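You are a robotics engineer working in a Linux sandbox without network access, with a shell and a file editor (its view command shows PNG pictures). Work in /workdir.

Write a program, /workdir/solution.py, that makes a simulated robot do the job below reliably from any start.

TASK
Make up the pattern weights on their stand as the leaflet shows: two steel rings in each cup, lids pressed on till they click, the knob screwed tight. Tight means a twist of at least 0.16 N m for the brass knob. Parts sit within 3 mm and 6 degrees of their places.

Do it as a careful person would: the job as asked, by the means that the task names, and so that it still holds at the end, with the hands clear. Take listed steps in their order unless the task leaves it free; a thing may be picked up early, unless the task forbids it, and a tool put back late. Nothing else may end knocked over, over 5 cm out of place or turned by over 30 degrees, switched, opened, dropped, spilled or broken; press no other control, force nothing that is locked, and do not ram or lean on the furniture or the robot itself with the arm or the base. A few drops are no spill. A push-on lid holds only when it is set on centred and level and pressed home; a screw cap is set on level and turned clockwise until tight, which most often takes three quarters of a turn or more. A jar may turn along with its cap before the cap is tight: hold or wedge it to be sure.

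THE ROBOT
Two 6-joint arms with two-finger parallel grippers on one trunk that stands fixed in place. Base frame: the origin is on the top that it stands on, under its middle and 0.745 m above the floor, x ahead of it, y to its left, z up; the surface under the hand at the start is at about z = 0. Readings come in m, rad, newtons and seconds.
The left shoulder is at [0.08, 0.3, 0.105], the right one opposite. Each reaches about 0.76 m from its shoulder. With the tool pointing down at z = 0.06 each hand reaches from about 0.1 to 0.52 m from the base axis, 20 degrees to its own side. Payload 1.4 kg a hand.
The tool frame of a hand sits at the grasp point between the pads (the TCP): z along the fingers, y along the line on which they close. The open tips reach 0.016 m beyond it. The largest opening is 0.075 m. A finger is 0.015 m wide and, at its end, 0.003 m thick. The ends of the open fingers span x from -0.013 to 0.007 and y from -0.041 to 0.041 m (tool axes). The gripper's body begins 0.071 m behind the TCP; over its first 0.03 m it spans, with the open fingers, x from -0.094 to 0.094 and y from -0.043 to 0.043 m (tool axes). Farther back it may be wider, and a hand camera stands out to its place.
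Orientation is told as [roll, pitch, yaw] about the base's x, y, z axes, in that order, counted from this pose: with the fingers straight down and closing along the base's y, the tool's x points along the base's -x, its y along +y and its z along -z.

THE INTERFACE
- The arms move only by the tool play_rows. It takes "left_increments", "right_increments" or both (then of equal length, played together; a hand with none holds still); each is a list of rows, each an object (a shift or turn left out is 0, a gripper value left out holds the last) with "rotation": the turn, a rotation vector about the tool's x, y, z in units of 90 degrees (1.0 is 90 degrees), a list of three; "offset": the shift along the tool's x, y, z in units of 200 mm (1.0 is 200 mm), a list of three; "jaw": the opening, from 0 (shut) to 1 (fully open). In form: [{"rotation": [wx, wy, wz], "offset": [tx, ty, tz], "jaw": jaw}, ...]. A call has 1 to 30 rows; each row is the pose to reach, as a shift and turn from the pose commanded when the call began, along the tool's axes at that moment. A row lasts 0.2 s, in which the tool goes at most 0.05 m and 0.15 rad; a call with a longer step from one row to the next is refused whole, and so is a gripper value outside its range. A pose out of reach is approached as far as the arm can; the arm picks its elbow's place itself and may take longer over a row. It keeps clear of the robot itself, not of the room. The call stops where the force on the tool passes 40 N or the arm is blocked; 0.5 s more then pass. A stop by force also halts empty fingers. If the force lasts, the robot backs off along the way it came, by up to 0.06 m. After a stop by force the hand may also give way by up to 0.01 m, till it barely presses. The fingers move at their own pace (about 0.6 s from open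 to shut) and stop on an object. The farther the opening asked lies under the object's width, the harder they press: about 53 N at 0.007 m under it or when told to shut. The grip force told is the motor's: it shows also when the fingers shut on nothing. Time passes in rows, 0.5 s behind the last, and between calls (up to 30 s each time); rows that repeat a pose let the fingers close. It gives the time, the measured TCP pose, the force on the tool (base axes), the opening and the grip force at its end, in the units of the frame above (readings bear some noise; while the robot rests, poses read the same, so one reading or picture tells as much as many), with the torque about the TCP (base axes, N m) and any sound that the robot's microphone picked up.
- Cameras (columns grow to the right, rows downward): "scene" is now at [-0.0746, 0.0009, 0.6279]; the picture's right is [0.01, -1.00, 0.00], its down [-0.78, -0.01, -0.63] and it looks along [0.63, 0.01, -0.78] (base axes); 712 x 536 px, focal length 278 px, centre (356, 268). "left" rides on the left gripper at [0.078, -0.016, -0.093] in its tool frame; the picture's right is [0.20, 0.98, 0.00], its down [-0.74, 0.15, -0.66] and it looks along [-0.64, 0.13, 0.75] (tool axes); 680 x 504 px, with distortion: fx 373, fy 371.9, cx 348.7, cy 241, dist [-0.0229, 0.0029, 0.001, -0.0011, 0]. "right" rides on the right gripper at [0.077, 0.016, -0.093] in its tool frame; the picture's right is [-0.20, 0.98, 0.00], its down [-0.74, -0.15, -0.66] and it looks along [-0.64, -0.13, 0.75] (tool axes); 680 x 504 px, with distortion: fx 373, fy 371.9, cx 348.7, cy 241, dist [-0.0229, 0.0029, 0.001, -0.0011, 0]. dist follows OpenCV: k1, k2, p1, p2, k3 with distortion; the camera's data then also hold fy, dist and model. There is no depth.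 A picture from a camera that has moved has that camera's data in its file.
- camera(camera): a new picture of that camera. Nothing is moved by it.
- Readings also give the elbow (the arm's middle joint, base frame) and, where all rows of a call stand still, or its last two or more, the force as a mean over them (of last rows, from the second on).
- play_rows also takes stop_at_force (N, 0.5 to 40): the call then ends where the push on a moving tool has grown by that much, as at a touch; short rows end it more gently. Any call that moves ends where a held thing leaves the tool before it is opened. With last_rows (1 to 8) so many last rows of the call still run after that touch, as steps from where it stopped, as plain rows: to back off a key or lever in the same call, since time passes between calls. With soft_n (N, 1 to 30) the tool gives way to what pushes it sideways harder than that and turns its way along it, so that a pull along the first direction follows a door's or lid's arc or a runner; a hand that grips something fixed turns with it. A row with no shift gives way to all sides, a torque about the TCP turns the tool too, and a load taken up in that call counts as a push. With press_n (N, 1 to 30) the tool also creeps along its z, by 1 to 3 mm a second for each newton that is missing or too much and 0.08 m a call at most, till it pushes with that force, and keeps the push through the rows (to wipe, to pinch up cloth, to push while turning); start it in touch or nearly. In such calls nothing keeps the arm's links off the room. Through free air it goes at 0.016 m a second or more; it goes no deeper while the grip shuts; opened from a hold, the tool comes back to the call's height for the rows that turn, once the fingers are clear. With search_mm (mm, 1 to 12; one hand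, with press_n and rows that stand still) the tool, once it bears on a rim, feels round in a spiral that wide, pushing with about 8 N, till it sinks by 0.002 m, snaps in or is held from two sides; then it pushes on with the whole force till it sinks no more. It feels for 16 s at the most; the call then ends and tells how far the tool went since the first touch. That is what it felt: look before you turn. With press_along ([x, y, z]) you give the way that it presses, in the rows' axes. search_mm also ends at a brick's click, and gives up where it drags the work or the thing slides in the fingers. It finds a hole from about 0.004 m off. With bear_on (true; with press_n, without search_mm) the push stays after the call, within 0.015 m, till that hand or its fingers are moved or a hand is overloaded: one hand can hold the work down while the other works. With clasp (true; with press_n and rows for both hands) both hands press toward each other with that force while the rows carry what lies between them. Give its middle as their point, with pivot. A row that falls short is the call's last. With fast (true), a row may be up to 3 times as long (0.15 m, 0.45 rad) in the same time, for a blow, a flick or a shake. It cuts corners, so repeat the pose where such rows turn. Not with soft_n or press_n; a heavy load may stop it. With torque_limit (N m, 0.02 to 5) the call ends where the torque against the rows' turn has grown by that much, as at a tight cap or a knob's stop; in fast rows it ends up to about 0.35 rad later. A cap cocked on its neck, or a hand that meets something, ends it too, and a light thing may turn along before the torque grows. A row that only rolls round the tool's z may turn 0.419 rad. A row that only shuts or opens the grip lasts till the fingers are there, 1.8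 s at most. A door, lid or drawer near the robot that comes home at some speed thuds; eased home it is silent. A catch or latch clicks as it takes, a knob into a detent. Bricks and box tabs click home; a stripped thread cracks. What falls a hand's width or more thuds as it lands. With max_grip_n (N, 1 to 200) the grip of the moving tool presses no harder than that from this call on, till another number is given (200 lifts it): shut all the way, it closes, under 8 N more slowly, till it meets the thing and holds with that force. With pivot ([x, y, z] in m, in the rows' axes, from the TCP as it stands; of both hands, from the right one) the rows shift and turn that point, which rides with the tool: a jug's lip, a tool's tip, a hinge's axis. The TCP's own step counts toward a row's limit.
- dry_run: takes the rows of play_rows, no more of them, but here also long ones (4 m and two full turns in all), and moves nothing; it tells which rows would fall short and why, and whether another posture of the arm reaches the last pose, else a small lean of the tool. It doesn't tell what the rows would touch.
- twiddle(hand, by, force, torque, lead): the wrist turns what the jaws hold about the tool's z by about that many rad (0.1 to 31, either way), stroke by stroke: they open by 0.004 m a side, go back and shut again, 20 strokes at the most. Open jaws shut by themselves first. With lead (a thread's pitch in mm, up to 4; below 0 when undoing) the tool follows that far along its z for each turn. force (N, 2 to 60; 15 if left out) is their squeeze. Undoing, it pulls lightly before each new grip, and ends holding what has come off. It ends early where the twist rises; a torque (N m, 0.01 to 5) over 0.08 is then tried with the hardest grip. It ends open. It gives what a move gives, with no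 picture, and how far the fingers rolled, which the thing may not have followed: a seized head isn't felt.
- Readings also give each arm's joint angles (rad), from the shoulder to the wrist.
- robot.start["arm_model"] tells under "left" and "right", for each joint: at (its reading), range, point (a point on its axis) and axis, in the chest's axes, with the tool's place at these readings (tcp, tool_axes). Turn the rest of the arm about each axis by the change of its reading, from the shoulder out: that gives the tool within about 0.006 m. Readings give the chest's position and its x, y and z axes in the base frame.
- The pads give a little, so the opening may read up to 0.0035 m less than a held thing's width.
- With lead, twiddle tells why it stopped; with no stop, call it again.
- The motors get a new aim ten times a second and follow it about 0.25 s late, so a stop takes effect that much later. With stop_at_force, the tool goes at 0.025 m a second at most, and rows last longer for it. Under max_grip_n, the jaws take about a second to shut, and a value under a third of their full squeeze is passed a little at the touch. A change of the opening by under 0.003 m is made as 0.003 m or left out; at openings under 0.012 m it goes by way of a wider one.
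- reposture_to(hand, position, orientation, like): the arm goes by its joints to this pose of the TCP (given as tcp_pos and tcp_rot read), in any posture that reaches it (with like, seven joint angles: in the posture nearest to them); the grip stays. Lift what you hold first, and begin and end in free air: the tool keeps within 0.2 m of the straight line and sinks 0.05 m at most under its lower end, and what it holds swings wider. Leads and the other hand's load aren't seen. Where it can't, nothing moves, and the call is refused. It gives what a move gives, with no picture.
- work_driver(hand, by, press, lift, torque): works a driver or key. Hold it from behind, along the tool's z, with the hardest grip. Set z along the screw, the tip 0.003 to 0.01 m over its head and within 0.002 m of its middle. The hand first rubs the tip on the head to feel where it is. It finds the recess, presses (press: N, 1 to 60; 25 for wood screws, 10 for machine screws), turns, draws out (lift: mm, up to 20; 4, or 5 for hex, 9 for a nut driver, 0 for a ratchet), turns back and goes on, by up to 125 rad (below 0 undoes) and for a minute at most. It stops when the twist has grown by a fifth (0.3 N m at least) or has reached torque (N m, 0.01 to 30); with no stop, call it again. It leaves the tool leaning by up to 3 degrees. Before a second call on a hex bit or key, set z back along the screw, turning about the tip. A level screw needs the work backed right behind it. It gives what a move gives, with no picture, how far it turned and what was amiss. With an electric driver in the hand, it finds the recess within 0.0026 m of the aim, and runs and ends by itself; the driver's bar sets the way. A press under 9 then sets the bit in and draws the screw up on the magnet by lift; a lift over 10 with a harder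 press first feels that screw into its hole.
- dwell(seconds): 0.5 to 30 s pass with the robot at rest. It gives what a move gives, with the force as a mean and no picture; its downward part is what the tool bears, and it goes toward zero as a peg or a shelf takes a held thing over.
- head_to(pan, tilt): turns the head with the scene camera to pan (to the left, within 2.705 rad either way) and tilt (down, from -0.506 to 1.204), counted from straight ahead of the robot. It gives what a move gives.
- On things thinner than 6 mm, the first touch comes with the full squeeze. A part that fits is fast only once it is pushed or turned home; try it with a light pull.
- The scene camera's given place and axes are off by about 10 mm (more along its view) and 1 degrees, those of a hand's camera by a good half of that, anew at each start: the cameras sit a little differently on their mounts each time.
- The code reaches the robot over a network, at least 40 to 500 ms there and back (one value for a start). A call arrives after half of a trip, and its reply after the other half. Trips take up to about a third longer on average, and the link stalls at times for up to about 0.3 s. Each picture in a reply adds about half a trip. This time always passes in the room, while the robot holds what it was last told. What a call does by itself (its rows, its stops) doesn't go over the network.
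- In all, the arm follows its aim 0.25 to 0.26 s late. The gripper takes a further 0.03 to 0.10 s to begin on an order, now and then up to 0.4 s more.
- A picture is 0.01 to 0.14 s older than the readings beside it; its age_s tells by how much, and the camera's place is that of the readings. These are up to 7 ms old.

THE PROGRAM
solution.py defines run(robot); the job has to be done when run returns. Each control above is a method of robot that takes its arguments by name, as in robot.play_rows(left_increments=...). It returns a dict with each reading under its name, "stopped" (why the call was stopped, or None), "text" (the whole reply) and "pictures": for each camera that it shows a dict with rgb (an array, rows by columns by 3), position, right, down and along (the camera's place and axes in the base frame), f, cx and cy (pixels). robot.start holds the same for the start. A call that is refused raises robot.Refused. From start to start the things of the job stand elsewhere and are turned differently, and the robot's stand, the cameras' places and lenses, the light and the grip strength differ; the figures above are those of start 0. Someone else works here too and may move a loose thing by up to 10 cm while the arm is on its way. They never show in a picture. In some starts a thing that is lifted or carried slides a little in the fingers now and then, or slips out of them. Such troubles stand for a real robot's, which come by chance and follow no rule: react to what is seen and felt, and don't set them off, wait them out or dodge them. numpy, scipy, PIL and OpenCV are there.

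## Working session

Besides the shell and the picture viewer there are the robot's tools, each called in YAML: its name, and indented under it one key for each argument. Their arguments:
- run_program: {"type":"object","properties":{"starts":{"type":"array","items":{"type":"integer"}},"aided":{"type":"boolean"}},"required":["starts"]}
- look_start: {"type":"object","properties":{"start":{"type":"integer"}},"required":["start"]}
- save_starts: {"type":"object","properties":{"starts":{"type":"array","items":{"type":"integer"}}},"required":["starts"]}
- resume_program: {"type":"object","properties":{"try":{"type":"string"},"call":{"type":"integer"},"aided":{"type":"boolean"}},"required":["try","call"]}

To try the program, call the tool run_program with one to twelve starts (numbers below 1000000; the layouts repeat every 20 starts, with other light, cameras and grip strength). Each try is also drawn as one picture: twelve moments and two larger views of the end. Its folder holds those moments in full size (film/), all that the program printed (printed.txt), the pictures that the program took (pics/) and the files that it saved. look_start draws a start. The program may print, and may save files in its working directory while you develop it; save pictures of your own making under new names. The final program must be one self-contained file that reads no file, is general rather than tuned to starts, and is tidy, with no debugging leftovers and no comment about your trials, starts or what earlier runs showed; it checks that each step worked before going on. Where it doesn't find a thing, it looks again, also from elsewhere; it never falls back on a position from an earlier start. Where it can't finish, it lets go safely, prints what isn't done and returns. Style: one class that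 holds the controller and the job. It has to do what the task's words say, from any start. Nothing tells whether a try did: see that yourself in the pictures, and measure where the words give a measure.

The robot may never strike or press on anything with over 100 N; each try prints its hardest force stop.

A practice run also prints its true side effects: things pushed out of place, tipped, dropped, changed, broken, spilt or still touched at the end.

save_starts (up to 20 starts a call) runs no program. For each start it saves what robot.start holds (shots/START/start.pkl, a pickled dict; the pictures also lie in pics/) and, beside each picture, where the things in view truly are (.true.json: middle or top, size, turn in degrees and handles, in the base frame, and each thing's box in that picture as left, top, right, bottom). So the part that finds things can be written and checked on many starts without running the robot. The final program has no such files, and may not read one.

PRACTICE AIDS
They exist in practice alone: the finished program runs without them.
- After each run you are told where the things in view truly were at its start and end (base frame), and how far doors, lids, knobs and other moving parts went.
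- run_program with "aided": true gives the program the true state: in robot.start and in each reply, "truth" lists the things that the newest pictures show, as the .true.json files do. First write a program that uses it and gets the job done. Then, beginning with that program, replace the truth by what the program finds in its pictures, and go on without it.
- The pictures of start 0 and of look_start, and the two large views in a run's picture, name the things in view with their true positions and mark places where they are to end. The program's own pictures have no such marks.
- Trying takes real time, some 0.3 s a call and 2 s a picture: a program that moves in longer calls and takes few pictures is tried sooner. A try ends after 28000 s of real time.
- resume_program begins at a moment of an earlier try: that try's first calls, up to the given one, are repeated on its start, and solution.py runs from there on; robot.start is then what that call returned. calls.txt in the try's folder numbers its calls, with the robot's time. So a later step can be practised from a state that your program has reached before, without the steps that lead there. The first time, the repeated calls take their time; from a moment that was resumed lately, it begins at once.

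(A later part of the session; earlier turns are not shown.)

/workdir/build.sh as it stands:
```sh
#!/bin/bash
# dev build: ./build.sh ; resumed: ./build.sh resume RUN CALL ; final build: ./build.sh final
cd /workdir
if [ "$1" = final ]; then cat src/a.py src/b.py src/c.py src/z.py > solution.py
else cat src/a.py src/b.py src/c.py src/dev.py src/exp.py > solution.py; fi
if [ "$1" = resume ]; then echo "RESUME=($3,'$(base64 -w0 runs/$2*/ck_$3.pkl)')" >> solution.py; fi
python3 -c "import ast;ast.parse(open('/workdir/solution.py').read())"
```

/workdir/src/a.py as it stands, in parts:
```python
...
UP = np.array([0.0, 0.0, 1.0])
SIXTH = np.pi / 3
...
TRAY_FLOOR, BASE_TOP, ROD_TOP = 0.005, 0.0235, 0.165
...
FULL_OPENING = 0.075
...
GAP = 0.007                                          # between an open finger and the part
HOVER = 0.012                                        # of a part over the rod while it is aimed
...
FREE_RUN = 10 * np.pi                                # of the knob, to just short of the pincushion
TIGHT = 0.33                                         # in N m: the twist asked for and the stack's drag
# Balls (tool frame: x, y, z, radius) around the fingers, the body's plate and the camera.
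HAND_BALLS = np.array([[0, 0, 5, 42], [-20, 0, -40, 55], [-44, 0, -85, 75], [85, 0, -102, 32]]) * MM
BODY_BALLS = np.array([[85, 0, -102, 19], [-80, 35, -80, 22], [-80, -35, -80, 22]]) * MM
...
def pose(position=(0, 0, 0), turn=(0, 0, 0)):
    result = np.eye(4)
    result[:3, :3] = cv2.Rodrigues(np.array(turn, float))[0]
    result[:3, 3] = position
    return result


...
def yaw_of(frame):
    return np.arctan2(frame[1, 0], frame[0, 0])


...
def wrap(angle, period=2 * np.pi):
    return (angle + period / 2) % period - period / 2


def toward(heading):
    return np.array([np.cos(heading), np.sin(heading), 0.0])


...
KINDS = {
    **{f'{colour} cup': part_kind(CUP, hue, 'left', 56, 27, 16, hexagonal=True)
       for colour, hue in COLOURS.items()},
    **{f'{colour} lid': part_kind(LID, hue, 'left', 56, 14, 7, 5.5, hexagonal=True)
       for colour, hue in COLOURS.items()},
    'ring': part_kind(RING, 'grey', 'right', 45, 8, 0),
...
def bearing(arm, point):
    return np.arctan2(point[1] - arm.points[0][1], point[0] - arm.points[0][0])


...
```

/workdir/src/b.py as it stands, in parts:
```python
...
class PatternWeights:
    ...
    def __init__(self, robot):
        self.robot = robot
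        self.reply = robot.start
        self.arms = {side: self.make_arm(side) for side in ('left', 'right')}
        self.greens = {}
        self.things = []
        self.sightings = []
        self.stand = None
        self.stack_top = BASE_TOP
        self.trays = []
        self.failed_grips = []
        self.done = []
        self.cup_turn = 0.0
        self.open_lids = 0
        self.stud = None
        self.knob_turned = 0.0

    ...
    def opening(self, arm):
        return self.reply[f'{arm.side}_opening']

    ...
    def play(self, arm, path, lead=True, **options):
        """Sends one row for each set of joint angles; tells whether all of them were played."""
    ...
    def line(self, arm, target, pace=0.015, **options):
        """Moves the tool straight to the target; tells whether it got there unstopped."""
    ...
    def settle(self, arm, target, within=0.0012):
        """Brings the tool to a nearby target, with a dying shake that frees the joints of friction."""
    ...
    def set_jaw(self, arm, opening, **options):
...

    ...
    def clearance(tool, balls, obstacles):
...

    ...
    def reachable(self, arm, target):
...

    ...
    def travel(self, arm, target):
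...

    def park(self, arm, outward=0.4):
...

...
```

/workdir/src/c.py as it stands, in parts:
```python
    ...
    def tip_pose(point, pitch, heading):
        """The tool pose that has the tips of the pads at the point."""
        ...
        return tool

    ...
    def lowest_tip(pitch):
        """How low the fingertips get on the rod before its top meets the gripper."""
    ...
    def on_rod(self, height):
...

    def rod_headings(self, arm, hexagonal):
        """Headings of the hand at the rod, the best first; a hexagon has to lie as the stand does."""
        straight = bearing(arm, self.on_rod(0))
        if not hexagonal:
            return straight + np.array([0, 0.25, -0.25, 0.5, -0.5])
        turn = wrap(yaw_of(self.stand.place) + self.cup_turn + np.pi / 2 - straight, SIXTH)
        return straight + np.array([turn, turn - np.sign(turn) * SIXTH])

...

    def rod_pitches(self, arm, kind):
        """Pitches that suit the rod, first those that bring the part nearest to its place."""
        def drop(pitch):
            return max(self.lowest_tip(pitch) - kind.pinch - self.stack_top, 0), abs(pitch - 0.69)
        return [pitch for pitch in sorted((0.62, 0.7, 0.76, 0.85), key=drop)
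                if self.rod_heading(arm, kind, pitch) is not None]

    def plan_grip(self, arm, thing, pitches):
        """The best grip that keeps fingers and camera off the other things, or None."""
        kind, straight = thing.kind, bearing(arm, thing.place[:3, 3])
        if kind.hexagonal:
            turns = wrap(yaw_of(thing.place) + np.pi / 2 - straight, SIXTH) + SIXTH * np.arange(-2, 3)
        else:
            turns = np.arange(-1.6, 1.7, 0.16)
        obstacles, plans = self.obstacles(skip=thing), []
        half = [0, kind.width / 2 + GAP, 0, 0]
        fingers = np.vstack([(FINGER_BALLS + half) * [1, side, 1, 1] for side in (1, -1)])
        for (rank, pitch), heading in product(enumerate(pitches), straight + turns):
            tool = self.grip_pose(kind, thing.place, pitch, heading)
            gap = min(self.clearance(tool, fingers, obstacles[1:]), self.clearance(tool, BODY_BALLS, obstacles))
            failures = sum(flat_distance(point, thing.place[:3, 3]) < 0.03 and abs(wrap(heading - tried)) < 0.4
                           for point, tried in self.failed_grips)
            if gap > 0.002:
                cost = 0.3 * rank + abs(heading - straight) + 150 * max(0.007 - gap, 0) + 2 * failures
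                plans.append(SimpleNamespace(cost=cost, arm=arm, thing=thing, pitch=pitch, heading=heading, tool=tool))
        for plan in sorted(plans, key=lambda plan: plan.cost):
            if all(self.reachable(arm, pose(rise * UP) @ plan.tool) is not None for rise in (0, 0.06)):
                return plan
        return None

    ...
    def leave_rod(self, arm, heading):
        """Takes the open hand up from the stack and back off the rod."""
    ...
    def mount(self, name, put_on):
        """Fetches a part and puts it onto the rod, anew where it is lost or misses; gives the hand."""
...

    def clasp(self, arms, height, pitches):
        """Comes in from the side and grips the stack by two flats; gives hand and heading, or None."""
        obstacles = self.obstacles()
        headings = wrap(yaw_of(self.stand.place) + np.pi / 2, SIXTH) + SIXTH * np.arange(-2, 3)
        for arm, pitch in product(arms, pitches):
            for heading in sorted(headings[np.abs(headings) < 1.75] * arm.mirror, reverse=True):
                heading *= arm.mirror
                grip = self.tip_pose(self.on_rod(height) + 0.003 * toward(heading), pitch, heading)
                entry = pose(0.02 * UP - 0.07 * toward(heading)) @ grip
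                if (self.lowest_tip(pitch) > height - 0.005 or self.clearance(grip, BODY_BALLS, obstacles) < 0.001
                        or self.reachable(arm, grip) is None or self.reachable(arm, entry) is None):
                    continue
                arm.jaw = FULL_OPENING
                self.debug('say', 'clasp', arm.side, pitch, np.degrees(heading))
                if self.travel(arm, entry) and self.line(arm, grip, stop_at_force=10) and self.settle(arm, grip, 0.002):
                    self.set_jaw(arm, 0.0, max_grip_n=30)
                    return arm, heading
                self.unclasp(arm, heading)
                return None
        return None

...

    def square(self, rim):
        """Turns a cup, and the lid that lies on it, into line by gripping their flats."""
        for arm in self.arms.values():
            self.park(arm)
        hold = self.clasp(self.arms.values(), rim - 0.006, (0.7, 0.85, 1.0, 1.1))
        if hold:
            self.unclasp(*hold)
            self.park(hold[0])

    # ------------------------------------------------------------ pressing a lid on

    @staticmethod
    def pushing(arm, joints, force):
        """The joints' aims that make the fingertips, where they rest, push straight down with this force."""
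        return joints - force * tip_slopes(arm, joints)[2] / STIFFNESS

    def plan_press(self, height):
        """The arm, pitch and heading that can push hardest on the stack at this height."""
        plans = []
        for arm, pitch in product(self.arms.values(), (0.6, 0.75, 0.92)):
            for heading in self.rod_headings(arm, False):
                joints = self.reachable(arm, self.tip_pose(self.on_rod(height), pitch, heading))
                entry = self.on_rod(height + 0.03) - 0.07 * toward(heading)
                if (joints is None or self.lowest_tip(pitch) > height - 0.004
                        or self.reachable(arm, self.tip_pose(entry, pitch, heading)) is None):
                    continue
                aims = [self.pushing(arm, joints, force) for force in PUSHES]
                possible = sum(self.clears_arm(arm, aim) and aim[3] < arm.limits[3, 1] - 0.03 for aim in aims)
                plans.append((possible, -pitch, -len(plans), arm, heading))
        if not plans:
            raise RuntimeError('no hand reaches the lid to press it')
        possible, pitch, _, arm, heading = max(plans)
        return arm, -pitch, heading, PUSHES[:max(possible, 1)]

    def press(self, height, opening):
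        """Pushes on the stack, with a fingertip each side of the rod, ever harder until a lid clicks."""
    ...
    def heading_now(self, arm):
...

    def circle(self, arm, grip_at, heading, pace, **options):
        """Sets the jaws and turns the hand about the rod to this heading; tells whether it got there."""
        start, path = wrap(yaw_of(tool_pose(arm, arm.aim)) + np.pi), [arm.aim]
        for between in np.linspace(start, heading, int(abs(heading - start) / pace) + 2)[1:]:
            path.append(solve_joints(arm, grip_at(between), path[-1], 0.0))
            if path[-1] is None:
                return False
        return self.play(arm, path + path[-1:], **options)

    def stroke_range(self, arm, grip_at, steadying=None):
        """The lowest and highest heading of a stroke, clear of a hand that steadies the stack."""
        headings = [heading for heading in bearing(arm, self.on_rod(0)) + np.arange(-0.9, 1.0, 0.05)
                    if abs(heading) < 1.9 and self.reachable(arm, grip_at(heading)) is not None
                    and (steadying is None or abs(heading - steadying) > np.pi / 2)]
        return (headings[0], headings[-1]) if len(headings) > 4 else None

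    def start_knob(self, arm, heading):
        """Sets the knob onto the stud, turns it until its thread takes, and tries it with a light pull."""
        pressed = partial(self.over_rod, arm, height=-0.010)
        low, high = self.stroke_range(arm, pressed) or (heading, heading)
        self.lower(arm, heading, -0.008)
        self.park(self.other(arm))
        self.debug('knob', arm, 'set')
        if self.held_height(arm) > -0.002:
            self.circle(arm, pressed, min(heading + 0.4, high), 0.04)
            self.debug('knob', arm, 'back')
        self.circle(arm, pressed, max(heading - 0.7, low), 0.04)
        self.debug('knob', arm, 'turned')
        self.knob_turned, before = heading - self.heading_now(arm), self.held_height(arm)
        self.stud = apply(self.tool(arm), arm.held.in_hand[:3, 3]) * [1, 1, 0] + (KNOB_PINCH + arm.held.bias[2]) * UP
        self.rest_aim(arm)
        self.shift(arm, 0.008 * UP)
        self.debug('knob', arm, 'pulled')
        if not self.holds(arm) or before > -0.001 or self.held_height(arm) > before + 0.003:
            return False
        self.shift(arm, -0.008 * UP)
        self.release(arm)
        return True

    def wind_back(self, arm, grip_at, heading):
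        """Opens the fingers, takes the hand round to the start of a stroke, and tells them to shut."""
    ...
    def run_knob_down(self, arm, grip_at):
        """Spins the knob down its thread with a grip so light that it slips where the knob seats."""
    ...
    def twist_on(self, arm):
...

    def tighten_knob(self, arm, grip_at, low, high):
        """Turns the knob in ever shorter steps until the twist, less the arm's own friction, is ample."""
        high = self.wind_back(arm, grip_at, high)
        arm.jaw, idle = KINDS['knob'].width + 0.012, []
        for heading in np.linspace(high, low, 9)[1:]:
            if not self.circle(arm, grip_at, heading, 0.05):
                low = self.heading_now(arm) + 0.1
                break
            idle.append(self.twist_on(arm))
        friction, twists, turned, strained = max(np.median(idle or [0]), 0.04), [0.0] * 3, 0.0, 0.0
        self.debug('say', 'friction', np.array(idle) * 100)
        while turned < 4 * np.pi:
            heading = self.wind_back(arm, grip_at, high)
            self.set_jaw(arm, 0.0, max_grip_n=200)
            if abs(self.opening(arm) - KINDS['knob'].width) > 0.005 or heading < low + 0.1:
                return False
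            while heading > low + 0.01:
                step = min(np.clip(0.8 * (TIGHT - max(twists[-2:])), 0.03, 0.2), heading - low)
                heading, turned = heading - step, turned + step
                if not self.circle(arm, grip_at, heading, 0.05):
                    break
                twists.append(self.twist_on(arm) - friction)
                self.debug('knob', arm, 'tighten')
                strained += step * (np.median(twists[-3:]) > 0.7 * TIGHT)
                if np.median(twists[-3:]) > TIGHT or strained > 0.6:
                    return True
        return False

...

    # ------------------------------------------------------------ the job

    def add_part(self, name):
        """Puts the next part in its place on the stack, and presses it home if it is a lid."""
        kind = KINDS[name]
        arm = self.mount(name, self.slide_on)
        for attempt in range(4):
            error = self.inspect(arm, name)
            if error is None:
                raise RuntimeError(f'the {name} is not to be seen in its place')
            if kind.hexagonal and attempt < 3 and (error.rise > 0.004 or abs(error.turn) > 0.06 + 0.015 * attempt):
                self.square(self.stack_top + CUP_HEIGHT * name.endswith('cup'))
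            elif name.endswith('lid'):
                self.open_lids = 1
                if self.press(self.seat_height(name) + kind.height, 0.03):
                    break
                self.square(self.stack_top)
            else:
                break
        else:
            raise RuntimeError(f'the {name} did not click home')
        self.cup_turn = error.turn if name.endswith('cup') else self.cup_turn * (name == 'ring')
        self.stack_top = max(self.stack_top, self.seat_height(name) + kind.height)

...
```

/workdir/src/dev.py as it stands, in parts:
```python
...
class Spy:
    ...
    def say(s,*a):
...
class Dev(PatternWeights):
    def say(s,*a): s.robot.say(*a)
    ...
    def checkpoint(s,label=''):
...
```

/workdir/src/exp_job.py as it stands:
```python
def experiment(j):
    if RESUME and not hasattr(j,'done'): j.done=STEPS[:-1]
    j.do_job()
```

resume_program:
  try: "032_start17"
  call: 487
  aided: true

```text
start 17: the program ran to its end; ended at 1585 s after 21 calls; force stops 0; side effects: none; picture: runs/034_start17/film.png
truly, at the start (base frame, m): weight stand middle [0.338, 0.038, 0.083], turned -100.0 degrees; weight cup middle [0.267, 0.246, 0.018], turned -81.0 degrees; steel ring middle [0.271, -0.152, 0.009], turned -97.0 degrees; steel ring middle [0.366, -0.164, 0.009], turned -97.0 degrees; steel ring middle [0.263, -0.224, 0.009], turned -97.0 degrees; steel ring middle [0.357, -0.235, 0.009], turned -97.0 degrees; weight cup middle [0.252, 0.337, 0.018], turned -81.0 degrees; steel ring middle [0.254, -0.295, 0.009], turned -97.0 degrees; steel ring middle [0.348, -0.307, 0.009], turned -97.0 degrees; ring pincushion middle [0.34, -0.375, 0.018], turned -97.0 degrees; weight lid middle [0.35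, 0.353, 0.012], turned -81.0 degrees; weight lid middle [0.366, 0.262, 0.012], turned -81.0 degrees; weight lid middle [0.335, 0.444, 0.012], turned -81.0 degrees; brass knob middle [0.246, -0.364, 0.015], turned -97.0 degrees; cup tray middle [0.301, 0.345, 0.007], turned -81.0 degrees; ring tray middle [0.308, -0.263, 0.007], turned -97.0 degrees
truly, at the end (base frame, m): weight stand middle [0.259, 0.035, 0.083], turned -78.0 degrees; weight cup middle [0.259, 0.035, 0.037], turned 160.0 degrees; weight cup middle [0.258, 0.035, 0.072], turned 159.0 degrees; weight cup middle [0.259, 0.035, 0.107], turned 158.0 degrees; ring pincushion middle [0.258, 0.035, 0.142], turned -31.0 degrees; weight lid middle [0.259, 0.035, 0.052], turned -140.0 degrees; weight lid middle [0.258, 0.034, 0.087], turned -142.0 degrees; weight lid middle [0.259, 0.034, 0.123], turned -143.0 degrees; brass knob middle [0.259, 0.035, 0.165], turned 21.0 degrees; cup tray middle [0.301, 0.345, 0.007], turned -81.0 degrees; pattern weight set leaflet middle [0.566, 0.048, 0.133], turned -86.0 degrees; ring tray middle [0.309, -0.263, 0.007], turned -97.0 degrees
```

```bash
cd /workdir; cat runs/034*/log.txt | cut -c1-250
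```

```text
[489]    grip h 108.1 tip [  1.2   0.2 161.9]  Tz -0.02 o 0.0272 s83:-78 c37:163 c72:163 c108:163 p143:-21 k166:16
[490]    stroke h 8.2 tip [  2.6  -1.3 161.2]  Tz 0.09 o 0.0272 s83:-78 c37:163 c72:163 c108:163 p143:-21 k165:-85
[492]    grip h 108.2 tip [  1.    0.6 161. ]  Tz -0.05 o 0.0272 s83:-78 c37:163 c72:163 c108:163 p143:-21 k165:-85
[493]    stroke h 9.2 tip [  4.6  -0.7 160.4]  Tz 0.1 o 0.0264 s83:-78 c37:162 c72:162 c108:162 p143:-23 k165:-173
[495]    grip h 108.5 tip [  1.3   0.7 161.5]  Tz -0.02 o 0.0264 s83:-78 c37:162 c72:162 c108:162 p143:-23 k165:-173
[496]    stroke h 9.5 tip [  4.9  -0.3 160.9]  Tz 0.13 o 0.0264 s83:-78 c37:161 c72:161 c108:161 p143:-25 k165:118
[498]    grip h 108.3 tip [  1.4   0.5 161.4]  Tz 0.01 o 0.0268 s83:-78 c37:161 c72:161 c108:161 p143:-25 k165:118
[499]    stroke h 9.5 tip [  5.9  -0.2 161. ]  Tz 0.17 o 0.0264 s83:-78 c37:160 c72:160 c107:160 p142:-29 k165:48
[502]    grip h 108.8 tip [  1.7  -0.9 160.3]  Tz 0.0 o 0.0272 s83:-78 c37:160 c72:160 c107:160 p142:-29 k165:48
[503]   ! play_rows {'fast': True} stopped in row 8 (right hand): the held thing left the tool; the commanded pose is now the measured one []
[503]    stroke h 6.2 tip [ 16.    4.1 172.5]  Tz -0.03 o 0.0 s83:-78 c37:160 c72:160 c107:158 p142:-31 k165:21
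[506]    grip h 108.9 tip [  0.9   0.2 161.8]  Tz 0.04 o 0.0272 s83:-78 c37:160 c72:160 c107:158 p142:-31 k165:21
[507]   ! play_rows {'fast': True} stopped in row 8 (right hand): the held thing left the tool; the commanded pose is now the measured one []
[507]    stroke h 7.5 tip [ 16.    3.8 172.4]  Tz -0.05 o 0.0 s83:-78 c37:160 c72:159 c107:158 p142:-31 k165:21
[508]    open h 7.5 tip [ 15.4   3.7 172.1]  Tz 0.02 o 0.0416 s83:-78 c37:160 c72:159 c107:158 p142:-31 k165:21
[508] end 1584.5 94.70191550254822
```

```bash
cd /workdir; cat > src/exp.py <<'E'
def experiment(j):
    arm=j.arms['right'];grip_at=partial(j.tip_pose,j.stud,.7)
    low,high=j.stroke_range(arm,grip_at);n=0
    for k in range(5):
        h=j.wind_back(arm,grip_at,high);j.set_jaw(arm,0,max_grip_n=200);j.debug('knob',arm,'grip')
        for hd in np.linspace(h,low,5)[1:]:
            j.circle(arm,grip_at,hd,.23,fast=True);j.debug('knob',arm,'step %.1f'%np.degrees(hd))
            j.play(arm,[arm.aim]*3);j.debug('knob',arm,'   rest')
            if j.twist_on(arm)>.3: n+=1
            if n>1: break
        if n>1: break
    j.set_jaw(arm,.042);j.debug('knob',arm,'open')
E
./build.sh resume 032 487
```

```text
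(no output)
```

resume_program:
  try: "032_start17"
  call: 487
  aided: true

```text
start 17: the program ran to its end; ended at 1616 s after 46 calls; force stops 0; side effects: none; picture: runs/035_start17/film.png
truly, at the start (base frame, m): weight stand middle [0.338, 0.038, 0.083], turned -100.0 degrees; weight cup middle [0.267, 0.246, 0.018], turned -81.0 degrees; steel ring middle [0.271, -0.152, 0.009], turned -97.0 degrees; steel ring middle [0.366, -0.164, 0.009], turned -97.0 degrees; steel ring middle [0.263, -0.224, 0.009], turned -97.0 degrees; steel ring middle [0.357, -0.235, 0.009], turned -97.0 degrees; weight cup middle [0.252, 0.337, 0.018], turned -81.0 degrees; steel ring middle [0.254, -0.295, 0.009], turned -97.0 degrees; steel ring middle [0.348, -0.307, 0.009], turned -97.0 degrees; ring pincushion middle [0.34, -0.375, 0.018], turned -97.0 degrees; weight lid middle [0.35, 0.353, 0.012], turned -81.0 degrees; weight lid middle [0.366, 0.262, 0.012], turned -81.0 degrees; weight lid middle [0.335, 0.444, 0.012], turned -81.0 degrees; brass knob middle [0.246, -0.364, 0.015], turned -97.0 degrees; cup tray middle [0.301, 0.345, 0.007], turned -81.0 degrees; ring tray middle [0.308, -0.263, 0.007], turned -97.0 degrees
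truly, at the end (base frame, m): weight stand middle [0.258, 0.034, 0.083], turned -78.0 degrees; weight cup middle [0.258, 0.035, 0.037], turned 157.0 degrees; weight cup middle [0.257, 0.034, 0.072], turned 156.0 degrees; weight cup middle [0.259, 0.035, 0.107], turned 155.0 degrees; ring pincushion middle [0.258, 0.034, 0.142], turned -37.0 degrees; weight lid middle [0.258, 0.035, 0.052], turned -143.0 degrees; weight lid middle [0.257, 0.034, 0.087], turned -145.0 degrees; weight lid middle [0.259, 0.034, 0.123], turned -146.0 degrees; brass knob middle [0.258, 0.034, 0.165], turned 20.0 degrees; cup tray middle [0.301, 0.345, 0.007], turned -81.0 degrees; pattern weight set leaflet middle [0.566, 0.048, 0.133], turned -86.0 degrees; ring tray middle [0.309, -0.263, 0.007], turned -97.0 degrees
```

```bash
cd /workdir; cat runs/035*/log.txt | cut -c1-250
```

```text
[489]    grip h 108.2 tip [  1.5   0.1 161.5]  Tz -0.02 o 0.0272 s83:-78 c37:163 c72:163 c108:163 p143:-21 k166:16
[490]    step 83.2 h 82.2 tip [  1.6   0.6 161.6]  Tz 0.05 o 0.0272 s83:-78 c37:163 c72:163 c108:163 p143:-21 k165:-10
[491]       rest h 82.2 tip [  1.6   0.6 161.6]  Tz 0.04 o 0.0272 s83:-78 c37:163 c72:163 c108:163 p143:-21 k165:-10
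[492]    step 58.3 h 57.4 tip [  2.1   0.3 161.4]  Tz 0.07 o 0.0272 s83:-78 c37:163 c72:163 c108:163 p143:-21 k165:-35
[493]       rest h 57.4 tip [  2.2   0.3 161.4]  Tz 0.02 o 0.0272 s83:-78 c37:163 c72:163 c108:163 p143:-21 k165:-35
[494]    step 33.3 h 32.2 tip [  2.3  -0.2 161.6]  Tz 0.07 o 0.0272 s83:-78 c37:163 c72:163 c108:163 p143:-21 k165:-60
[495]       rest h 32.2 tip [  2.3  -0.3 161.7]  Tz 0.02 o 0.0272 s83:-78 c37:163 c72:163 c108:163 p143:-21 k165:-60
[496]    step 8.4 h 7.9 tip [  2.4  -1.2 161.3]  Tz 0.05 o 0.0272 s83:-78 c37:163 c72:163 c108:163 p143:-21 k165:-84
[497]       rest h 7.9 tip [  2.4  -1.2 161.4]  Tz 0.03 o 0.0272 s83:-78 c37:163 c72:163 c108:163 p143:-21 k165:-85
[499]    grip h 108.2 tip [  1.3   0.5 161.2]  Tz -0.02 o 0.0268 s83:-78 c37:163 c72:163 c108:163 p143:-21 k165:-84
[500]    step 83.6 h 83.0 tip [  1.7   1.4 161.1]  Tz 0.01 o 0.0268 s83:-78 c37:163 c72:162 c108:162 p143:-22 k165:-109
[501]       rest h 82.9 tip [  1.8   1.3 161.1]  Tz 0.04 o 0.0268 s83:-78 c37:162 c72:162 c108:162 p143:-22 k165:-109
[502]    step 58.5 h 58.7 tip [  3.1   2.4 160.8]  Tz 0.05 o 0.026 s83:-78 c37:162 c72:162 c108:162 p143:-22 k165:-126
[503]       rest h 58.8 tip [  3.3   2.4 160.9]  Tz 0.04 o 0.026 s83:-78 c37:162 c72:162 c108:162 p143:-22 k165:-126
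[504]    step 33.5 h 33.9 tip [  4.3   1.  161.2]  Tz 0.1 o 0.026 s83:-78 c37:162 c72:162 c108:162 p143:-23 k165:-149
[505]       rest h 33.9 tip [  4.3   1.  161.2]  Tz 0.09 o 0.026 s83:-78 c37:162 c72:162 c108:162 p143:-23 k165:-149
[506]    step 8.4 h 9.1 tip [  4.7  -1.  160.7]  Tz 0.1 o 0.026 s83:-78 c37:162 c72:161 c108:161 p143:-24 k165:-174
[507]       rest h 9.0 tip [  4.7  -1.  160.7]  Tz 0.09 o 0.026 s83:-78 c37:162 c72:161 c108:161 p143:-24 k165:-174
[509]    grip h 108.1 tip [  1.5   0.3 161.1]  Tz 0.02 o 0.0264 s83:-78 c37:162 c72:161 c108:161 p143:-24 k165:-174
[510]    step 83.6 h 83.7 tip [  1.5   0.5 161. ]  Tz 0.15 o 0.0264 s83:-78 c37:161 c72:161 c108:161 p143:-25 k165:161
[511]       rest h 83.5 tip [  1.5   0.6 161. ]  Tz 0.1 o 0.0264 s83:-78 c37:161 c72:161 c108:161 p143:-25 k165:161
[512]    step 58.5 h 59.2 tip [  2.1   0.3 161.1]  Tz 0.35 o 0.0264 s83:-78 c37:160 c72:160 c108:160 p143:-27 k165:137
[513]       rest h 59.1 tip [  2.2   0.4 161. ]  Tz 0.13 o 0.0264 s83:-78 c37:160 c72:160 c108:160 p143:-27 k165:136
[514]   ! play_rows {'fast': True} None ['heard: pop']
[514]    step 33.5 h 34.0 tip [  2.5  -0.1 161. ]  Tz 0.09 o 0.0264 s83:-78 c37:160 c72:159 c108:159 p142:-30 k165:111
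[515]       rest h 34.0 tip [  2.5  -0.1 161. ]  Tz 0.06 o 0.0264 s83:-78 c37:160 c72:159 c108:159 p142:-30 k165:111
[516]    step 8.4 h 9.3 tip [  2.4  -1.2 160.8]  Tz 0.07 o 0.0264 s83:-78 c37:159 c72:159 c108:159 p142:-31 k165:86
[517]       rest h 9.1 tip [  2.5  -1.2 160.8]  Tz 0.1 o 0.0264 s83:-78 c37:159 c72:159 c108:159 p142:-31 k165:85
[518]   ! play_rows {} None ['heard: snap']
[519]    grip h 108.3 tip [  1.1   0.8 160.2]  Tz 0.04 o 0.0272 s83:-78 c37:159 c72:159 c108:159 p142:-31 k165:85
[520]    step 83.4 h 84.3 tip [  1.7   1.  160.4]  Tz 0.15 o 0.0272 s83:-78 c37:159 c72:158 c108:158 p142:-32 k165:62
[521]       rest h 84.0 tip [  1.8   1.  160.4]  Tz 0.08 o 0.0272 s83:-78 c37:159 c72:158 c108:158 p142:-32 k165:62
[522]    step 58.4 h 59.7 tip [  3.6   2.  160.2]  Tz 0.14 o 0.0268 s83:-78 c37:158 c72:158 c108:158 p142:-34 k165:45
[523]       rest h 59.7 tip [  3.5   2.  160.1]  Tz 0.15 o 0.0268 s83:-78 c37:158 c72:158 c108:158 p142:-34 k165:45
[524]    step 33.4 h 35.3 tip [  4.3   1.5 160.4]  Tz 0.33 o 0.026 s83:-78 c37:157 c72:157 c108:157 p142:-35 k165:35
[525]       rest h 35.2 tip [  4.4   1.5 160.5]  Tz 0.23 o 0.026 s83:-78 c37:157 c72:157 c108:157 p142:-35 k165:35
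[526]   ! play_rows {'fast': True} None ['heard: pop']
[526]    step 8.4 h 11.1 tip [  4.3  -0.9 160.2]  Tz 0.63 o 0.0272 s83:-78 c37:157 c72:156 c107:155 p142:-37 k165:20
[527]       rest h 11.1 tip [  4.3  -0.9 160.2]  Tz 0.45 o 0.0272 s83:-78 c37:157 c72:156 c107:155 p142:-37 k165:20
[528]   ! play_rows {} None ['heard: snap']
[530]    grip h 108.0 tip [  0.9  -1.2 160.4]  Tz -0.02 o 0.0272 s83:-78 c37:157 c72:156 c107:155 p142:-37 k165:20
[531]    step 83.3 h 86.8 tip [  1.1   0.7 160.2]  Tz 0.66 o 0.0268 s83:-78 c37:157 c72:156 c107:155 p142:-37 k165:20
[532]       rest h 86.6 tip [  1.1   0.7 160.2]  Tz 0.69 o 0.0268 s83:-78 c37:157 c72:156 c107:155 p142:-37 k165:20
[533]    open h 83.7 tip [  0.8  -0.9 159. ]  Tz 0.02 o 0.0416 s83:-78 c37:157 c72:156 c107:155 p142:-37 k165:20
[533] end 1615.3 178.06723952293396
```

```bash
cd /workdir; cp src/exp_job.py src/exp.py
python3 - <<'E'
import re
p='src/c.py';s=open(p).read()
a=s.index("    def clasp(self");b=s.index("    # ------------------------------------------------------------ pressing a lid on")
s=s[:a]+'''    def square(self, rim):
        """Turns a cup, and the lid that lies on it, into line by gripping their flats from the side."""
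        obstacles, height = self.obstacles(), rim - 0.006
        for arm in self.arms.values():
            self.park(arm)
        for pitch, arm in product((0.7, 0.85, 1.0, 1.1), self.arms.values()):
            for heading in self.rod_headings(arm, LEAD):
                grip = self.tip_pose(self.on_rod(height) + 0.003 * toward(heading), pitch, heading)
                entry = pose(0.02 * UP - 0.07 * toward(heading)) @ grip
                if (self.lowest_tip(pitch) > height - 0.005 or self.clearance(grip, BODY_BALLS, obstacles) < 0.001
                        or self.reachable(arm, grip) is None or self.reachable(arm, entry) is None):
                    continue
                arm.jaw = FULL_OPENING
                self.debug('say', 'square', arm.side, pitch, np.degrees(heading))
                if self.travel(arm, entry) and self.line(arm, grip, stop_at_force=10) and self.settle(arm, grip, 0.002):
                    self.set_jaw(arm, 0.0, max_grip_n=30)
                    self.set_jaw(arm, FULL_OPENING)
                self.line(arm, entry)
                return self.park(arm)

'''+s[b:]
a=s.index("    def rod_headings(self");b=s.index("    def rod_pitches(self")
s=s[:a]+'''    def rod_headings(self, arm, turn=None):
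        """Headings of the hand at the rod, the best first; a hexagon's turn on the stand narrows them."""
        straight = bearing(arm, self.on_rod(0))
        if turn is None:
            return straight + np.array([0, 0.25, -0.25, 0.5, -0.5])
        nearest = wrap(yaw_of(self.stand.place) + turn + np.pi / 2 - straight, SIXTH)
        return straight + np.array([nearest, nearest - np.sign(nearest) * SIXTH])

    def rod_heading(self, arm, kind, pitch):
        """The best heading with which a part, held at this pitch, goes over the rod and down it."""
        for heading in self.rod_headings(arm, self.cup_turn if kind.hexagonal else None):
            tips = [self.on_rod(height + kind.pinch) for height in (ROD_TOP + 2 * HOVER, self.stack_top)]
            if all(self.reachable(arm, self.tip_pose(tip, pitch, heading)) is not None for tip in tips):
                return heading
        return None

'''+s[b:]
s=s.replace("for heading in self.rod_headings(arm, False):","for heading in self.rod_headings(arm):")
a=s.index("    def stroke_range(self");b=s.index("    def start_knob(self")
s=s[:a]+'''    def stroke_range(self, arm, grip_at):
        """The lowest and highest heading of a stroke, or None where there is no room for one."""
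        headings = [heading for heading in bearing(arm, self.on_rod(0)) + np.arange(-0.9, 1.0, 0.05)
                    if abs(heading) < 1.9 and self.reachable(arm, grip_at(heading)) is not None]
        return (headings[0], headings[-1]) if len(headings) > 4 else None

'''+s[b:]
s=s.replace('''    def circle(self, arm, grip_at, heading, pace, **options):''','''    def circle(self, arm, grip_at, heading, pace, rest=1, **options):''')
s=s.replace("return self.play(arm, path + path[-1:], **options)","return self.play(arm, path + path[-1:] * rest, **options)")
a=s.index("    def tighten_knob(self");b=s.index("    # ------------------------------------------------------------ the job")
s=s[:a]+'''    def tighten_knob(self, arm, grip_at):
        """Turns the knob on until the twist, less the arm's own friction, is ample.

        The steps are brisk, as the weights creep round for as long as the knob rubs on them.
        """
        low, high = self.stroke_range(arm, grip_at)
        high = self.wind_back(arm, grip_at, high)
        arm.jaw, idle = KINDS['knob'].width + 0.012, []
        for heading in np.linspace(high, low, 5)[1:]:
            if not self.circle(arm, grip_at, heading, 0.1, 4):
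                low = self.heading_now(arm) + 0.1
                break
            idle.append(self.twist_on(arm))
        friction, twist_felt, turned, strained = max(np.median(idle or [0]), 0.03), 0.0, 0.0, 0.0
        self.debug('say', 'friction', np.array(idle) * 100)
        while turned < 4 * np.pi:
            heading = self.wind_back(arm, grip_at, high)
            self.set_jaw(arm, 0.0, max_grip_n=KNOB_GRIP)
            if abs(self.opening(arm) - KINDS['knob'].width) > 0.005 or heading < low + 0.2:
                return False
            while heading > low + 0.15:
                step = min(0.9 if twist_felt < TIGHT / 3 else 0.45, heading - low)
                heading, turned = heading - step, turned + step
                if not self.circle(arm, grip_at, heading, 0.23, 4, fast=True):
                    break
                twist_felt = self.twist_on(arm) - friction
                self.debug('knob', arm, 'tighten')
                strained = strained + step if twist_felt > 0.6 * TIGHT else 0.0
                if twist_felt > TIGHT or strained > 1.7:
                    return True
        return False

    def screw_knob(self):
        arm = self.mount('knob', self.start_knob)
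        self.checkpoint('knob started')
        grips = [partial(self.tip_pose, self.stud, pitch) for pitch in (0.7, 0.85)]
        grip_at = next((grip for grip in grips if np.ptp(self.stroke_range(arm, grip) or 0) > 1.1), grips[-1])
        if not self.stroke_range(arm, grip_at):
            raise RuntimeError('the hand has no room to turn the knob')
        self.run_knob_down(arm, grip_at)
        self.checkpoint('knob run down')
        tight = self.tighten_knob(arm, grip_at)
        self.set_jaw(arm, KINDS['knob'].width + 2 * GAP)
        self.leave_rod(arm, self.heading_now(arm))
        self.park(arm)
        if not tight:
            raise RuntimeError('the knob did not come tight')
        if self.open_lids and not self.press(self.stack_top, 0.036):
            raise RuntimeError('a lid sprang open under the knob')

'''+s[b:]
s=s.replace("abs(error.turn) > 0.06 + 0.015 * attempt","abs(error.turn - LEAD) > 0.05 + 0.015 * attempt")
s=s.replace("self.cup_turn = error.turn if name.endswith('cup') else self.cup_turn * (name == 'ring')","if kind.hexagonal:\n            self.cup_turn = error.turn if name.endswith('cup') else LEAD")
open(p,'w').write(s)
p='src/b.py';s=open(p).read()
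s=s.replace("self.cup_turn = 0.0","self.cup_turn = LEAD");open(p,'w').write(s)
p='src/a.py';s=open(p).read()
s=s.replace("TIGHT = 0.33                                         # in N m: the twist asked for and the stack's drag\n",
"KNOB_GRIP = 56                                       # in newtons; it slips before the thread is harmed\nTIGHT = 0.38                                         # in N m: the twist asked for and the stack's drag\nLEAD = 0.055                                         # turn of the cups, which the knob drags back\n")
open(p,'w').write(s)
E
cat > src/exp.py <<'E'
def experiment(j):
    arm=j.arms['right'];grip_at=partial(j.tip_pose,j.stud,.7)
    j.say(j.tighten_knob(arm,grip_at))
    j.set_jaw(arm,.042);j.debug('knob',arm,'open');j.leave_rod(arm,j.heading_now(arm));j.park(arm)
    j.checkpoint('tight')
    j.square(j.stack_top-.025-.0085-.008);j.debug('knob',arm,'squared')
E
./build.sh resume 032 487
```

```text
(no output)
```

resume_program:
  try: "032_start17"
  call: 487
  aided: true

```text
start 17: the program ran to its end; ended at 1638 s after 37 calls; force stops 0; side effects: none; picture: runs/036_start17/film.png
truly, at the start (base frame, m): weight stand middle [0.338, 0.038, 0.083], turned -100.0 degrees; weight cup middle [0.267, 0.246, 0.018], turned -81.0 degrees; steel ring middle [0.271, -0.152, 0.009], turned -97.0 degrees; steel ring middle [0.366, -0.164, 0.009], turned -97.0 degrees; steel ring middle [0.263, -0.224, 0.009], turned -97.0 degrees; steel ring middle [0.357, -0.235, 0.009], turned -97.0 degrees; weight cup middle [0.252, 0.337, 0.018], turned -81.0 degrees; steel ring middle [0.254, -0.295, 0.009], turned -97.0 degrees; steel ring middle [0.348, -0.307, 0.009], turned -97.0 degrees; ring pincushion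 middle [0.34, -0.375, 0.018], turned -97.0 degrees; weight lid middle [0.35, 0.353, 0.012], turned -81.0 degrees; weight lid middle [0.366, 0.262, 0.012], turned -81.0 degrees; weight lid middle [0.335, 0.444, 0.012], turned -81.0 degrees; brass knob middle [0.246, -0.364, 0.015], turned -97.0 degrees; cup tray middle [0.301, 0.345, 0.007], turned -81.0 degrees; ring tray middle [0.308, -0.263, 0.007], turned -97.0 degrees
truly, at the end (base frame, m): weight stand middle [0.259, 0.035, 0.083], turned -78.0 degrees; weight cup middle [0.259, 0.035, 0.037], turned 159.0 degrees; weight cup middle [0.258, 0.035, 0.072], turned 159.0 degrees; weight cup middle [0.259, 0.035, 0.108], turned 159.0 degrees; ring pincushion middle [0.258, 0.035, 0.142], turned -32.0 degrees; weight lid middle [0.259, 0.035, 0.052], turned -141.0 degrees; weight lid middle [0.258, 0.034, 0.087], turned -141.0 degrees; weight lid middle [0.259, 0.035, 0.123], turned -142.0 degrees; brass knob middle [0.259, 0.035, 0.165], turned 21.0 degrees; ring tray middle [0.309, -0.263, 0.007], turned -97.0 degrees; cup tray middle [0.301, 0.345, 0.007], turned -81.0 degrees; pattern weight set leaflet middle [0.566, 0.048, 0.133], turned -86.0 degrees
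```

```bash
cd /workdir; cat runs/036*/log.txt | cut -c1-250
```

```text
[492]    friction [2. 3. 5. 2.]
[495]    tighten h 54.9 tip [  2.4   0.6 161.4]  Tz 0.08 o 0.0272 s83:-78 c37:163 c72:163 c108:163 p143:-21 k165:-37
[496]    tighten h 7.7 tip [  2.6  -1.1 160.9]  Tz 0.01 o 0.0272 s83:-78 c37:163 c72:163 c108:163 p143:-21 k165:-84
[499]    tighten h 56.8 tip [  3.6   2.  161.1]  Tz 0.09 o 0.026 s83:-78 c37:162 c72:162 c108:162 p143:-22 k165:-127
[500]    tighten h 8.9 tip [  4.6  -0.7 160.6]  Tz 0.08 o 0.026 s83:-78 c37:162 c72:162 c108:162 p143:-23 k165:-174
[503]    tighten h 57.3 tip [  2.4   0.2 161. ]  Tz 0.13 o 0.0264 s83:-78 c37:161 c72:161 c108:161 p143:-26 k165:135
[504]   ! play_rows {'fast': True} None ['heard: pop']
[504]    tighten h 8.9 tip [  2.5  -1.4 160.7]  Tz 0.02 o 0.0264 s83:-78 c37:160 c72:160 c108:160 p142:-29 k165:86
[505]   ! play_rows {} None ['heard: snap']
[507]    tighten h 57.1 tip [  3.5   1.8 160.9]  Tz 0.0 o 0.0264 s83:-78 c37:160 c72:159 c108:159 p142:-30 k165:47
[508]    tighten h 11.1 tip [  4.3  -0.8 160.9]  Tz 0.5 o 0.0268 s83:-78 c37:159 c72:159 c107:158 p142:-32 k165:20
[508] True
[509]    open h 9.2 tip [  2.9   1.4 161.5]  Tz 0.04 o 0.042 s83:-78 c37:159 c72:159 c108:158 p142:-32 k165:21
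[513] checkpoint tight 1601.3
[513]    square left 0.7 -44.472178633479864
[519]   settle 3 [ 1.2 -1.1  0.4]
[524]    squared h -20.2 tip [  68.9 -436.6  205.2]  Tz 0.01 o 0.042 s83:-78 c37:159 c72:159 c108:159 p142:-32 k165:21
[524] end 1638.1 108.37837958335876
```

```bash
cd /workdir; cp src/exp_job.py src/exp.py; ./build.sh
```

```text
(no output)
```

run_program:
  starts: [6,13,2]
  aided: true

```text
start 6: the program ran to its end; ended at 254 s after 94 calls; force stops 0; side effects: weights cup white is still touched; picture: runs/037_start6/film.png
truly, at the start (base frame, m): weight stand middle [0.248, -0.024, 0.083], turned -94.0 degrees; weight cup middle [0.198, 0.165, 0.018], turned -94.0 degrees; steel ring middle [0.234, -0.193, 0.009], turned -99.0 degrees; steel ring middle [0.328, -0.209, 0.009], turned -99.0 degrees; weight cup middle [0.212, 0.349, 0.018], turned -94.0 degrees; steel ring middle [0.223, -0.264, 0.009], turned -99.0 degrees; steel ring middle [0.317, -0.28, 0.009], turned -99.0 degrees; weight cup middle [0.205, 0.257, 0.018], turned -94.0 degrees; steel ring middle [0.211, -0.335, 0.009], turned -99.0 degrees; steel ring middle [0.305, -0.351, 0.009], turned -99.0 degrees; ring pincushion middle [0.294, -0.419, 0.018], turned -99.0 degrees; weight lid middle [0.305, 0.249, 0.012], turned -94.0 degrees; weight lid middle [0.298, 0.158, 0.012], turned -94.0 degrees; weight lid middle [0.312, 0.341, 0.012], turned -94.0 degrees; ring tray middle [0.267, -0.305, 0.007], turned -99.0 degrees; cup tray middle [0.255, 0.253, 0.007], turned -94.0 degrees
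truly, at the end (base frame, m): weight stand middle [0.248, -0.024, 0.083], turned -94.0 degrees; weight cup middle [0.267, 0.104, 0.207], turned -128.0 degrees; steel ring middle [0.234, -0.193, 0.009], turned -99.0 degrees; steel ring middle [0.328, -0.209, 0.009], turned -99.0 degrees; weight cup middle [0.212, 0.349, 0.018], turned -94.0 degrees; steel ring middle [0.223, -0.264, 0.009], turned -99.0 degrees; steel ring middle [0.317, -0.28, 0.009], turned -99.0 degrees; weight cup middle [0.205, 0.257, 0.018], turned -94.0 degrees; steel ring middle [0.211, -0.335, 0.009], turned -99.0 degrees; steel ring middle [0.305, -0.351, 0.009], turned -99.0 degrees; ring pincushion middle [0.294, -0.419, 0.018], turned -99.0 degrees; weight lid middle [0.305, 0.249, 0.012], turned -94.0 degrees; weight lid middle [0.298, 0.158, 0.012], turned -94.0 degrees; weight lid middle [0.312, 0.341, 0.012], turned -94.0 degrees; brass knob middle [0.2, -0.404, 0.015], turned -99.0 degrees; cup tray middle [0.255, 0.253, 0.007], turned -94.0 degrees
Not done: white cup, ring, ring, white lid, wooden cup, ring, ring, wooden lid, purple cup, ring, ring, purple lid, pincushion, knob (row 1 steps farther than a row can; nothing moved).
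The hands could not be cleared (row 1 steps farther than a row can; nothing moved).

start 13: the program ran to its end; ended at 575 s after 213 calls; force stops 0; side effects: none; picture: runs/037_start13/film.png
truly, at the start (base frame, m): weight stand middle [0.341, 0.146, 0.083], turned -94.0 degrees; weight cup middle [0.302, 0.33, 0.018], turned -93.0 degrees; steel ring middle [0.32, -0.053, 0.009], turned -101.0 degrees; steel ring middle [0.414, -0.071, 0.009], turned -101.0 degrees; steel ring middle [0.307, -0.124, 0.009], turned -101.0 degrees; steel ring middle [0.4, -0.142, 0.009], turned -101.0 degrees; weight cup middle [0.307, 0.422, 0.018], turned -93.0 degrees; steel ring middle [0.293, -0.195, 0.009], turned -101.0 degrees; steel ring middle [0.387, -0.212, 0.009], turned -101.0 degrees; ring pincushion middle [0.374, -0.28, 0.018], turned -101.0 degrees; weight lid middle [0.407, 0.417, 0.012], turned -93.0 degrees; weight lid middle [0.402, 0.325, 0.012], turned -93.0 degrees; weight lid middle [0.411, 0.509, 0.012], turned -93.0 degrees; brass knob middle [0.281, -0.262, 0.015], turned -101.0 degrees; cup tray middle [0.357, 0.419, 0.007], turned -93.0 degrees; ring tray middle [0.35, -0.166, 0.007], turned -101.0 degrees
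truly, at the end (base frame, m): weight stand middle [0.341, 0.146, 0.083], turned -94.0 degrees; weight cup middle [0.341, 0.146, 0.037], turned -150.0 degrees; steel ring middle [0.321, -0.053, 0.009], turned -101.0 degrees; steel ring middle [0.414, -0.071, 0.009], turned -101.0 degrees; weight cup middle [0.342, 0.145, 0.073], turned -151.0 degrees; steel ring middle [0.401, -0.141, 0.009], turned -101.0 degrees; weight cup middle [0.307, 0.422, 0.018], turned -93.0 degrees; steel ring middle [0.387, -0.212, 0.009], turned -101.0 degrees; ring pincushion middle [0.374, -0.28, 0.018], turned -101.0 degrees; weight lid middle [0.341, 0.146, 0.053], turned -150.0 degrees; weight lid middle [0.402, 0.325, 0.012], turned -93.0 degrees; weight lid middle [0.411, 0.509, 0.012], turned -93.0 degrees; brass knob middle [0.281, -0.262, 0.015], turned -101.0 degrees; pattern weight set leaflet middle [0.607, 0.143, 0.133], turned -90.0 degrees; cup tray middle [0.357, 0.419, 0.007], turned -93.0 degrees; ring tray middle [0.35, -0.165, 0.007], turned -101.0 degrees
Not done: ring, ring, wooden lid, purple cup, ring, ring, purple lid, pincushion, knob (row 1 steps farther than a row can; nothing moved).

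start 2: the program ran to its end; ended at 444 s after 171 calls; force stops 0; side effects: none; picture: runs/037_start2/film.png
truly, at the start (base frame, m): weight stand middle [0.324, 0.078, 0.083], turned -85.0 degrees; weight cup middle [0.236, 0.266, 0.018], turned -91.0 degrees; steel ring middle [0.295, -0.104, 0.009], turned -103.0 degrees; steel ring middle [0.388, -0.125, 0.009], turned -103.0 degrees; steel ring middle [0.279, -0.174, 0.009], turned -103.0 degrees; steel ring middle [0.372, -0.195, 0.009], turned -103.0 degrees; weight cup middle [0.238, 0.358, 0.018], turned -91.0 degrees; steel ring middle [0.263, -0.244, 0.009], turned -103.0 degrees; steel ring middle [0.356, -0.265, 0.009], turned -103.0 degrees; ring pincushion middle [0.34, -0.333, 0.018], turned -103.0 degrees; weight lid middle [0.338, 0.356, 0.012], turned -91.0 degrees; weight lid middle [0.336, 0.264, 0.012], turned -91.0 degrees; weight lid middle [0.34, 0.448, 0.012], turned -91.0 degrees; brass knob middle [0.248, -0.312, 0.015], turned -103.0 degrees; ring tray middle [0.32, -0.217, 0.007], turned -103.0 degrees; cup tray middle [0.288, 0.357, 0.007], turned -91.0 degrees
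truly, at the end (base frame, m): weight stand middle [0.324, 0.078, 0.083], turned -85.0 degrees; weight cup middle [0.324, 0.077, 0.037], turned 158.0 degrees; steel ring middle [0.289, -0.109, 0.009], turned -100.0 degrees; steel ring middle [0.388, -0.125, 0.009], turned -103.0 degrees; weight cup middle [0.24, 0.45, 0.018], turned -91.0 degrees; steel ring middle [0.28, -0.174, 0.009], turned -103.0 degrees; steel ring middle [0.372, -0.195, 0.009], turned -103.0 degrees; weight cup middle [0.238, 0.358, 0.018], turned -91.0 degrees; steel ring middle [0.324, 0.077, 0.032], turned -35.0 degrees; steel ring middle [0.356, -0.265, 0.009], turned -103.0 degrees; ring pincushion middle [0.341, -0.332, 0.018], turned -103.0 degrees; weight lid middle [0.338, 0.356, 0.012], turned -91.0 degrees; weight lid middle [0.336, 0.264, 0.012], turned -91.0 degrees; weight lid middle [0.34, 0.448, 0.012], turned -91.0 degrees; brass knob middle [0.248, -0.311, 0.015], turned -103.0 degrees; cup tray middle [0.288, 0.357, 0.007], turned -91.0 degrees
Not done: ring, ring, white lid, wooden cup, ring, ring, wooden lid, purple cup, ring, ring, purple lid, pincushion, knob (the ring is not to be seen in its place).
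```

```bash
cd /workdir; ls runs | tail -4; for r in runs/03[789]*; do echo == $r; grep -E "checkpoint|FAILED|seek|Error|end |square" $r/log.txt | cut -c1-150 | awk '{printf "%s | ", $0}'; echo; cat $r/printed.txt | tail -5; done
```

```text
036_start17
037_start13
037_start2
037_start6
== runs/037_start13
[42] checkpoint calibrated 111.8 | [47]    seek white cup [352. 413.  16.] [[ 310.  336.   16.] | [60]   hover white cup q 0.87 [-1.7  0.4  2.1] blend [-0.9  1.6  1.1] | [82] checkpoint white cup 224.0 | [86]   hover ring q 0.76 [1.2 0.1 0.4] blend [ 0.7 -0.   0.5] | [90]   hover ring q 0.84 [-1.2 -0.3  1.5] blend [0.4 0.1 0.7] | [95]   hover ring q 0.77 [-0.5 -0.5 -0.8] blend [-0.4 -0.4 -0.6] | [113] checkpoint ring 305.4 | [117]   hover ring q 0.65 [-1.1  0.2  0.5] blend [-0.3  0.5  0. ] | [122]   hover ring q 0.77 [-1.9 -0.3  0.8] blend [-0.2  0.5  0.2] | [126]   hover ring q 0.76 [-0.2 -0.9  0.2] blend [ 0.3 -0.5  0. ] | [130]   hover ring q 0.77 [ 0.7 -0.5  0.2] blend [ 0.5 -0.6  0.2] | [149] checkpoint ring 403.3 | [155]   hover white lid q 1.00 [-1.3  0.4  1.8] blend [-0.6  1.4  0.9] | [181] checkpoint white lid 482.0 | [185]   hover wooden cup q 0.87 [-0.6  0.2  0.8] blend [-0.3  0.7  0.4] | [207] checkpoint wooden cup 559.6 | [212] end 574.9 333.5169451236725 | 
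Not done: ring, ring, wooden lid, purple cup, ring, ring, purple lid, pincushion, knob (row 1 steps farther than a row can; nothing moved).
== runs/037_start2
[47] checkpoint calibrated 115.1 | [52]   hover white cup q 0.80 [-0.7  4.1  0.4] blend [-1.4  1.9  1. ] | [73] checkpoint white cup 190.1 | [78]   hover ring q 0.64 [-2.3  0.3  2.1] blend [-0.3  1.5  0.7] | [82]   hover ring q 0.72 [-1.1 -2.5  0.5] blend [ 0.6 -1.3 -0.1] | [86]   hover ring q 0.67 [ 3.2  1.9 -0.4] blend [0.4 0.2 0.4] | [88]    TAKE FAILED 0.0232 | [94]    seek ring [ 293.3 -104.9    6.5] [[ 284. -122.   16.] | [105]   hover ring q 0.61 [-4.8 -1.5  3.8] blend [0.4 0.5 0.8] | [108]   hover ring q 0.67 [-0.9 -0.7  1.5] blend [ 0.5 -0.1  0.9] | [113]   hover ring q 0.68 [-2.9 -0.7  0.1] blend [-0.5  0.1 -0.4] | [117]   hover ring q 0.64 [ 3.4  2.  -0.8] blend [0.1 0.6 0.1] | [118]    TAKE FAILED 0.0597 | [122]    seek ring [ 275.3 -175.1    6.9] [[ 276. -188.   16.] | [131]   hover ring q 0.70 [-4.2  1.2  2.5] blend [-0.  -0.4  0.5] | [134]   hover ring q 0.69 [-7.6  3.3  1.8] blend [-0.4  0.3  0.1] | [140]   hover ring q 0.75 [ 7.3 -2.4 -1.4] blend [0.6 0.2 0. ] | [171] end 443.8 242.1441309452057 | 
Not done: ring, ring, white lid, wooden cup, ring, ring, wooden lid, purple cup, ring, ring, purple lid, pincushion, knob (the ring is not to be seen in its place).
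== runs/037_start6
[43] checkpoint calibrated 118.7 | [48]    seek white cup [257. 257.  16.] [[ 212.  178.   16.] | [62]   hover white cup q 0.81 [1.6 0.5 0.9] blend [1.2 0.4 0.9] | [92] end 253.5 144.92383575439453 | 
Not done: white cup, ring, ring, white lid, wooden cup, ring, ring, wooden lid, purple cup, ring, ring, purple lid, pincushion, knob (row 1 steps farther than a row can; nothing moved).
The hands could not be cleared (row 1 steps farther than a row can; nothing moved).
```

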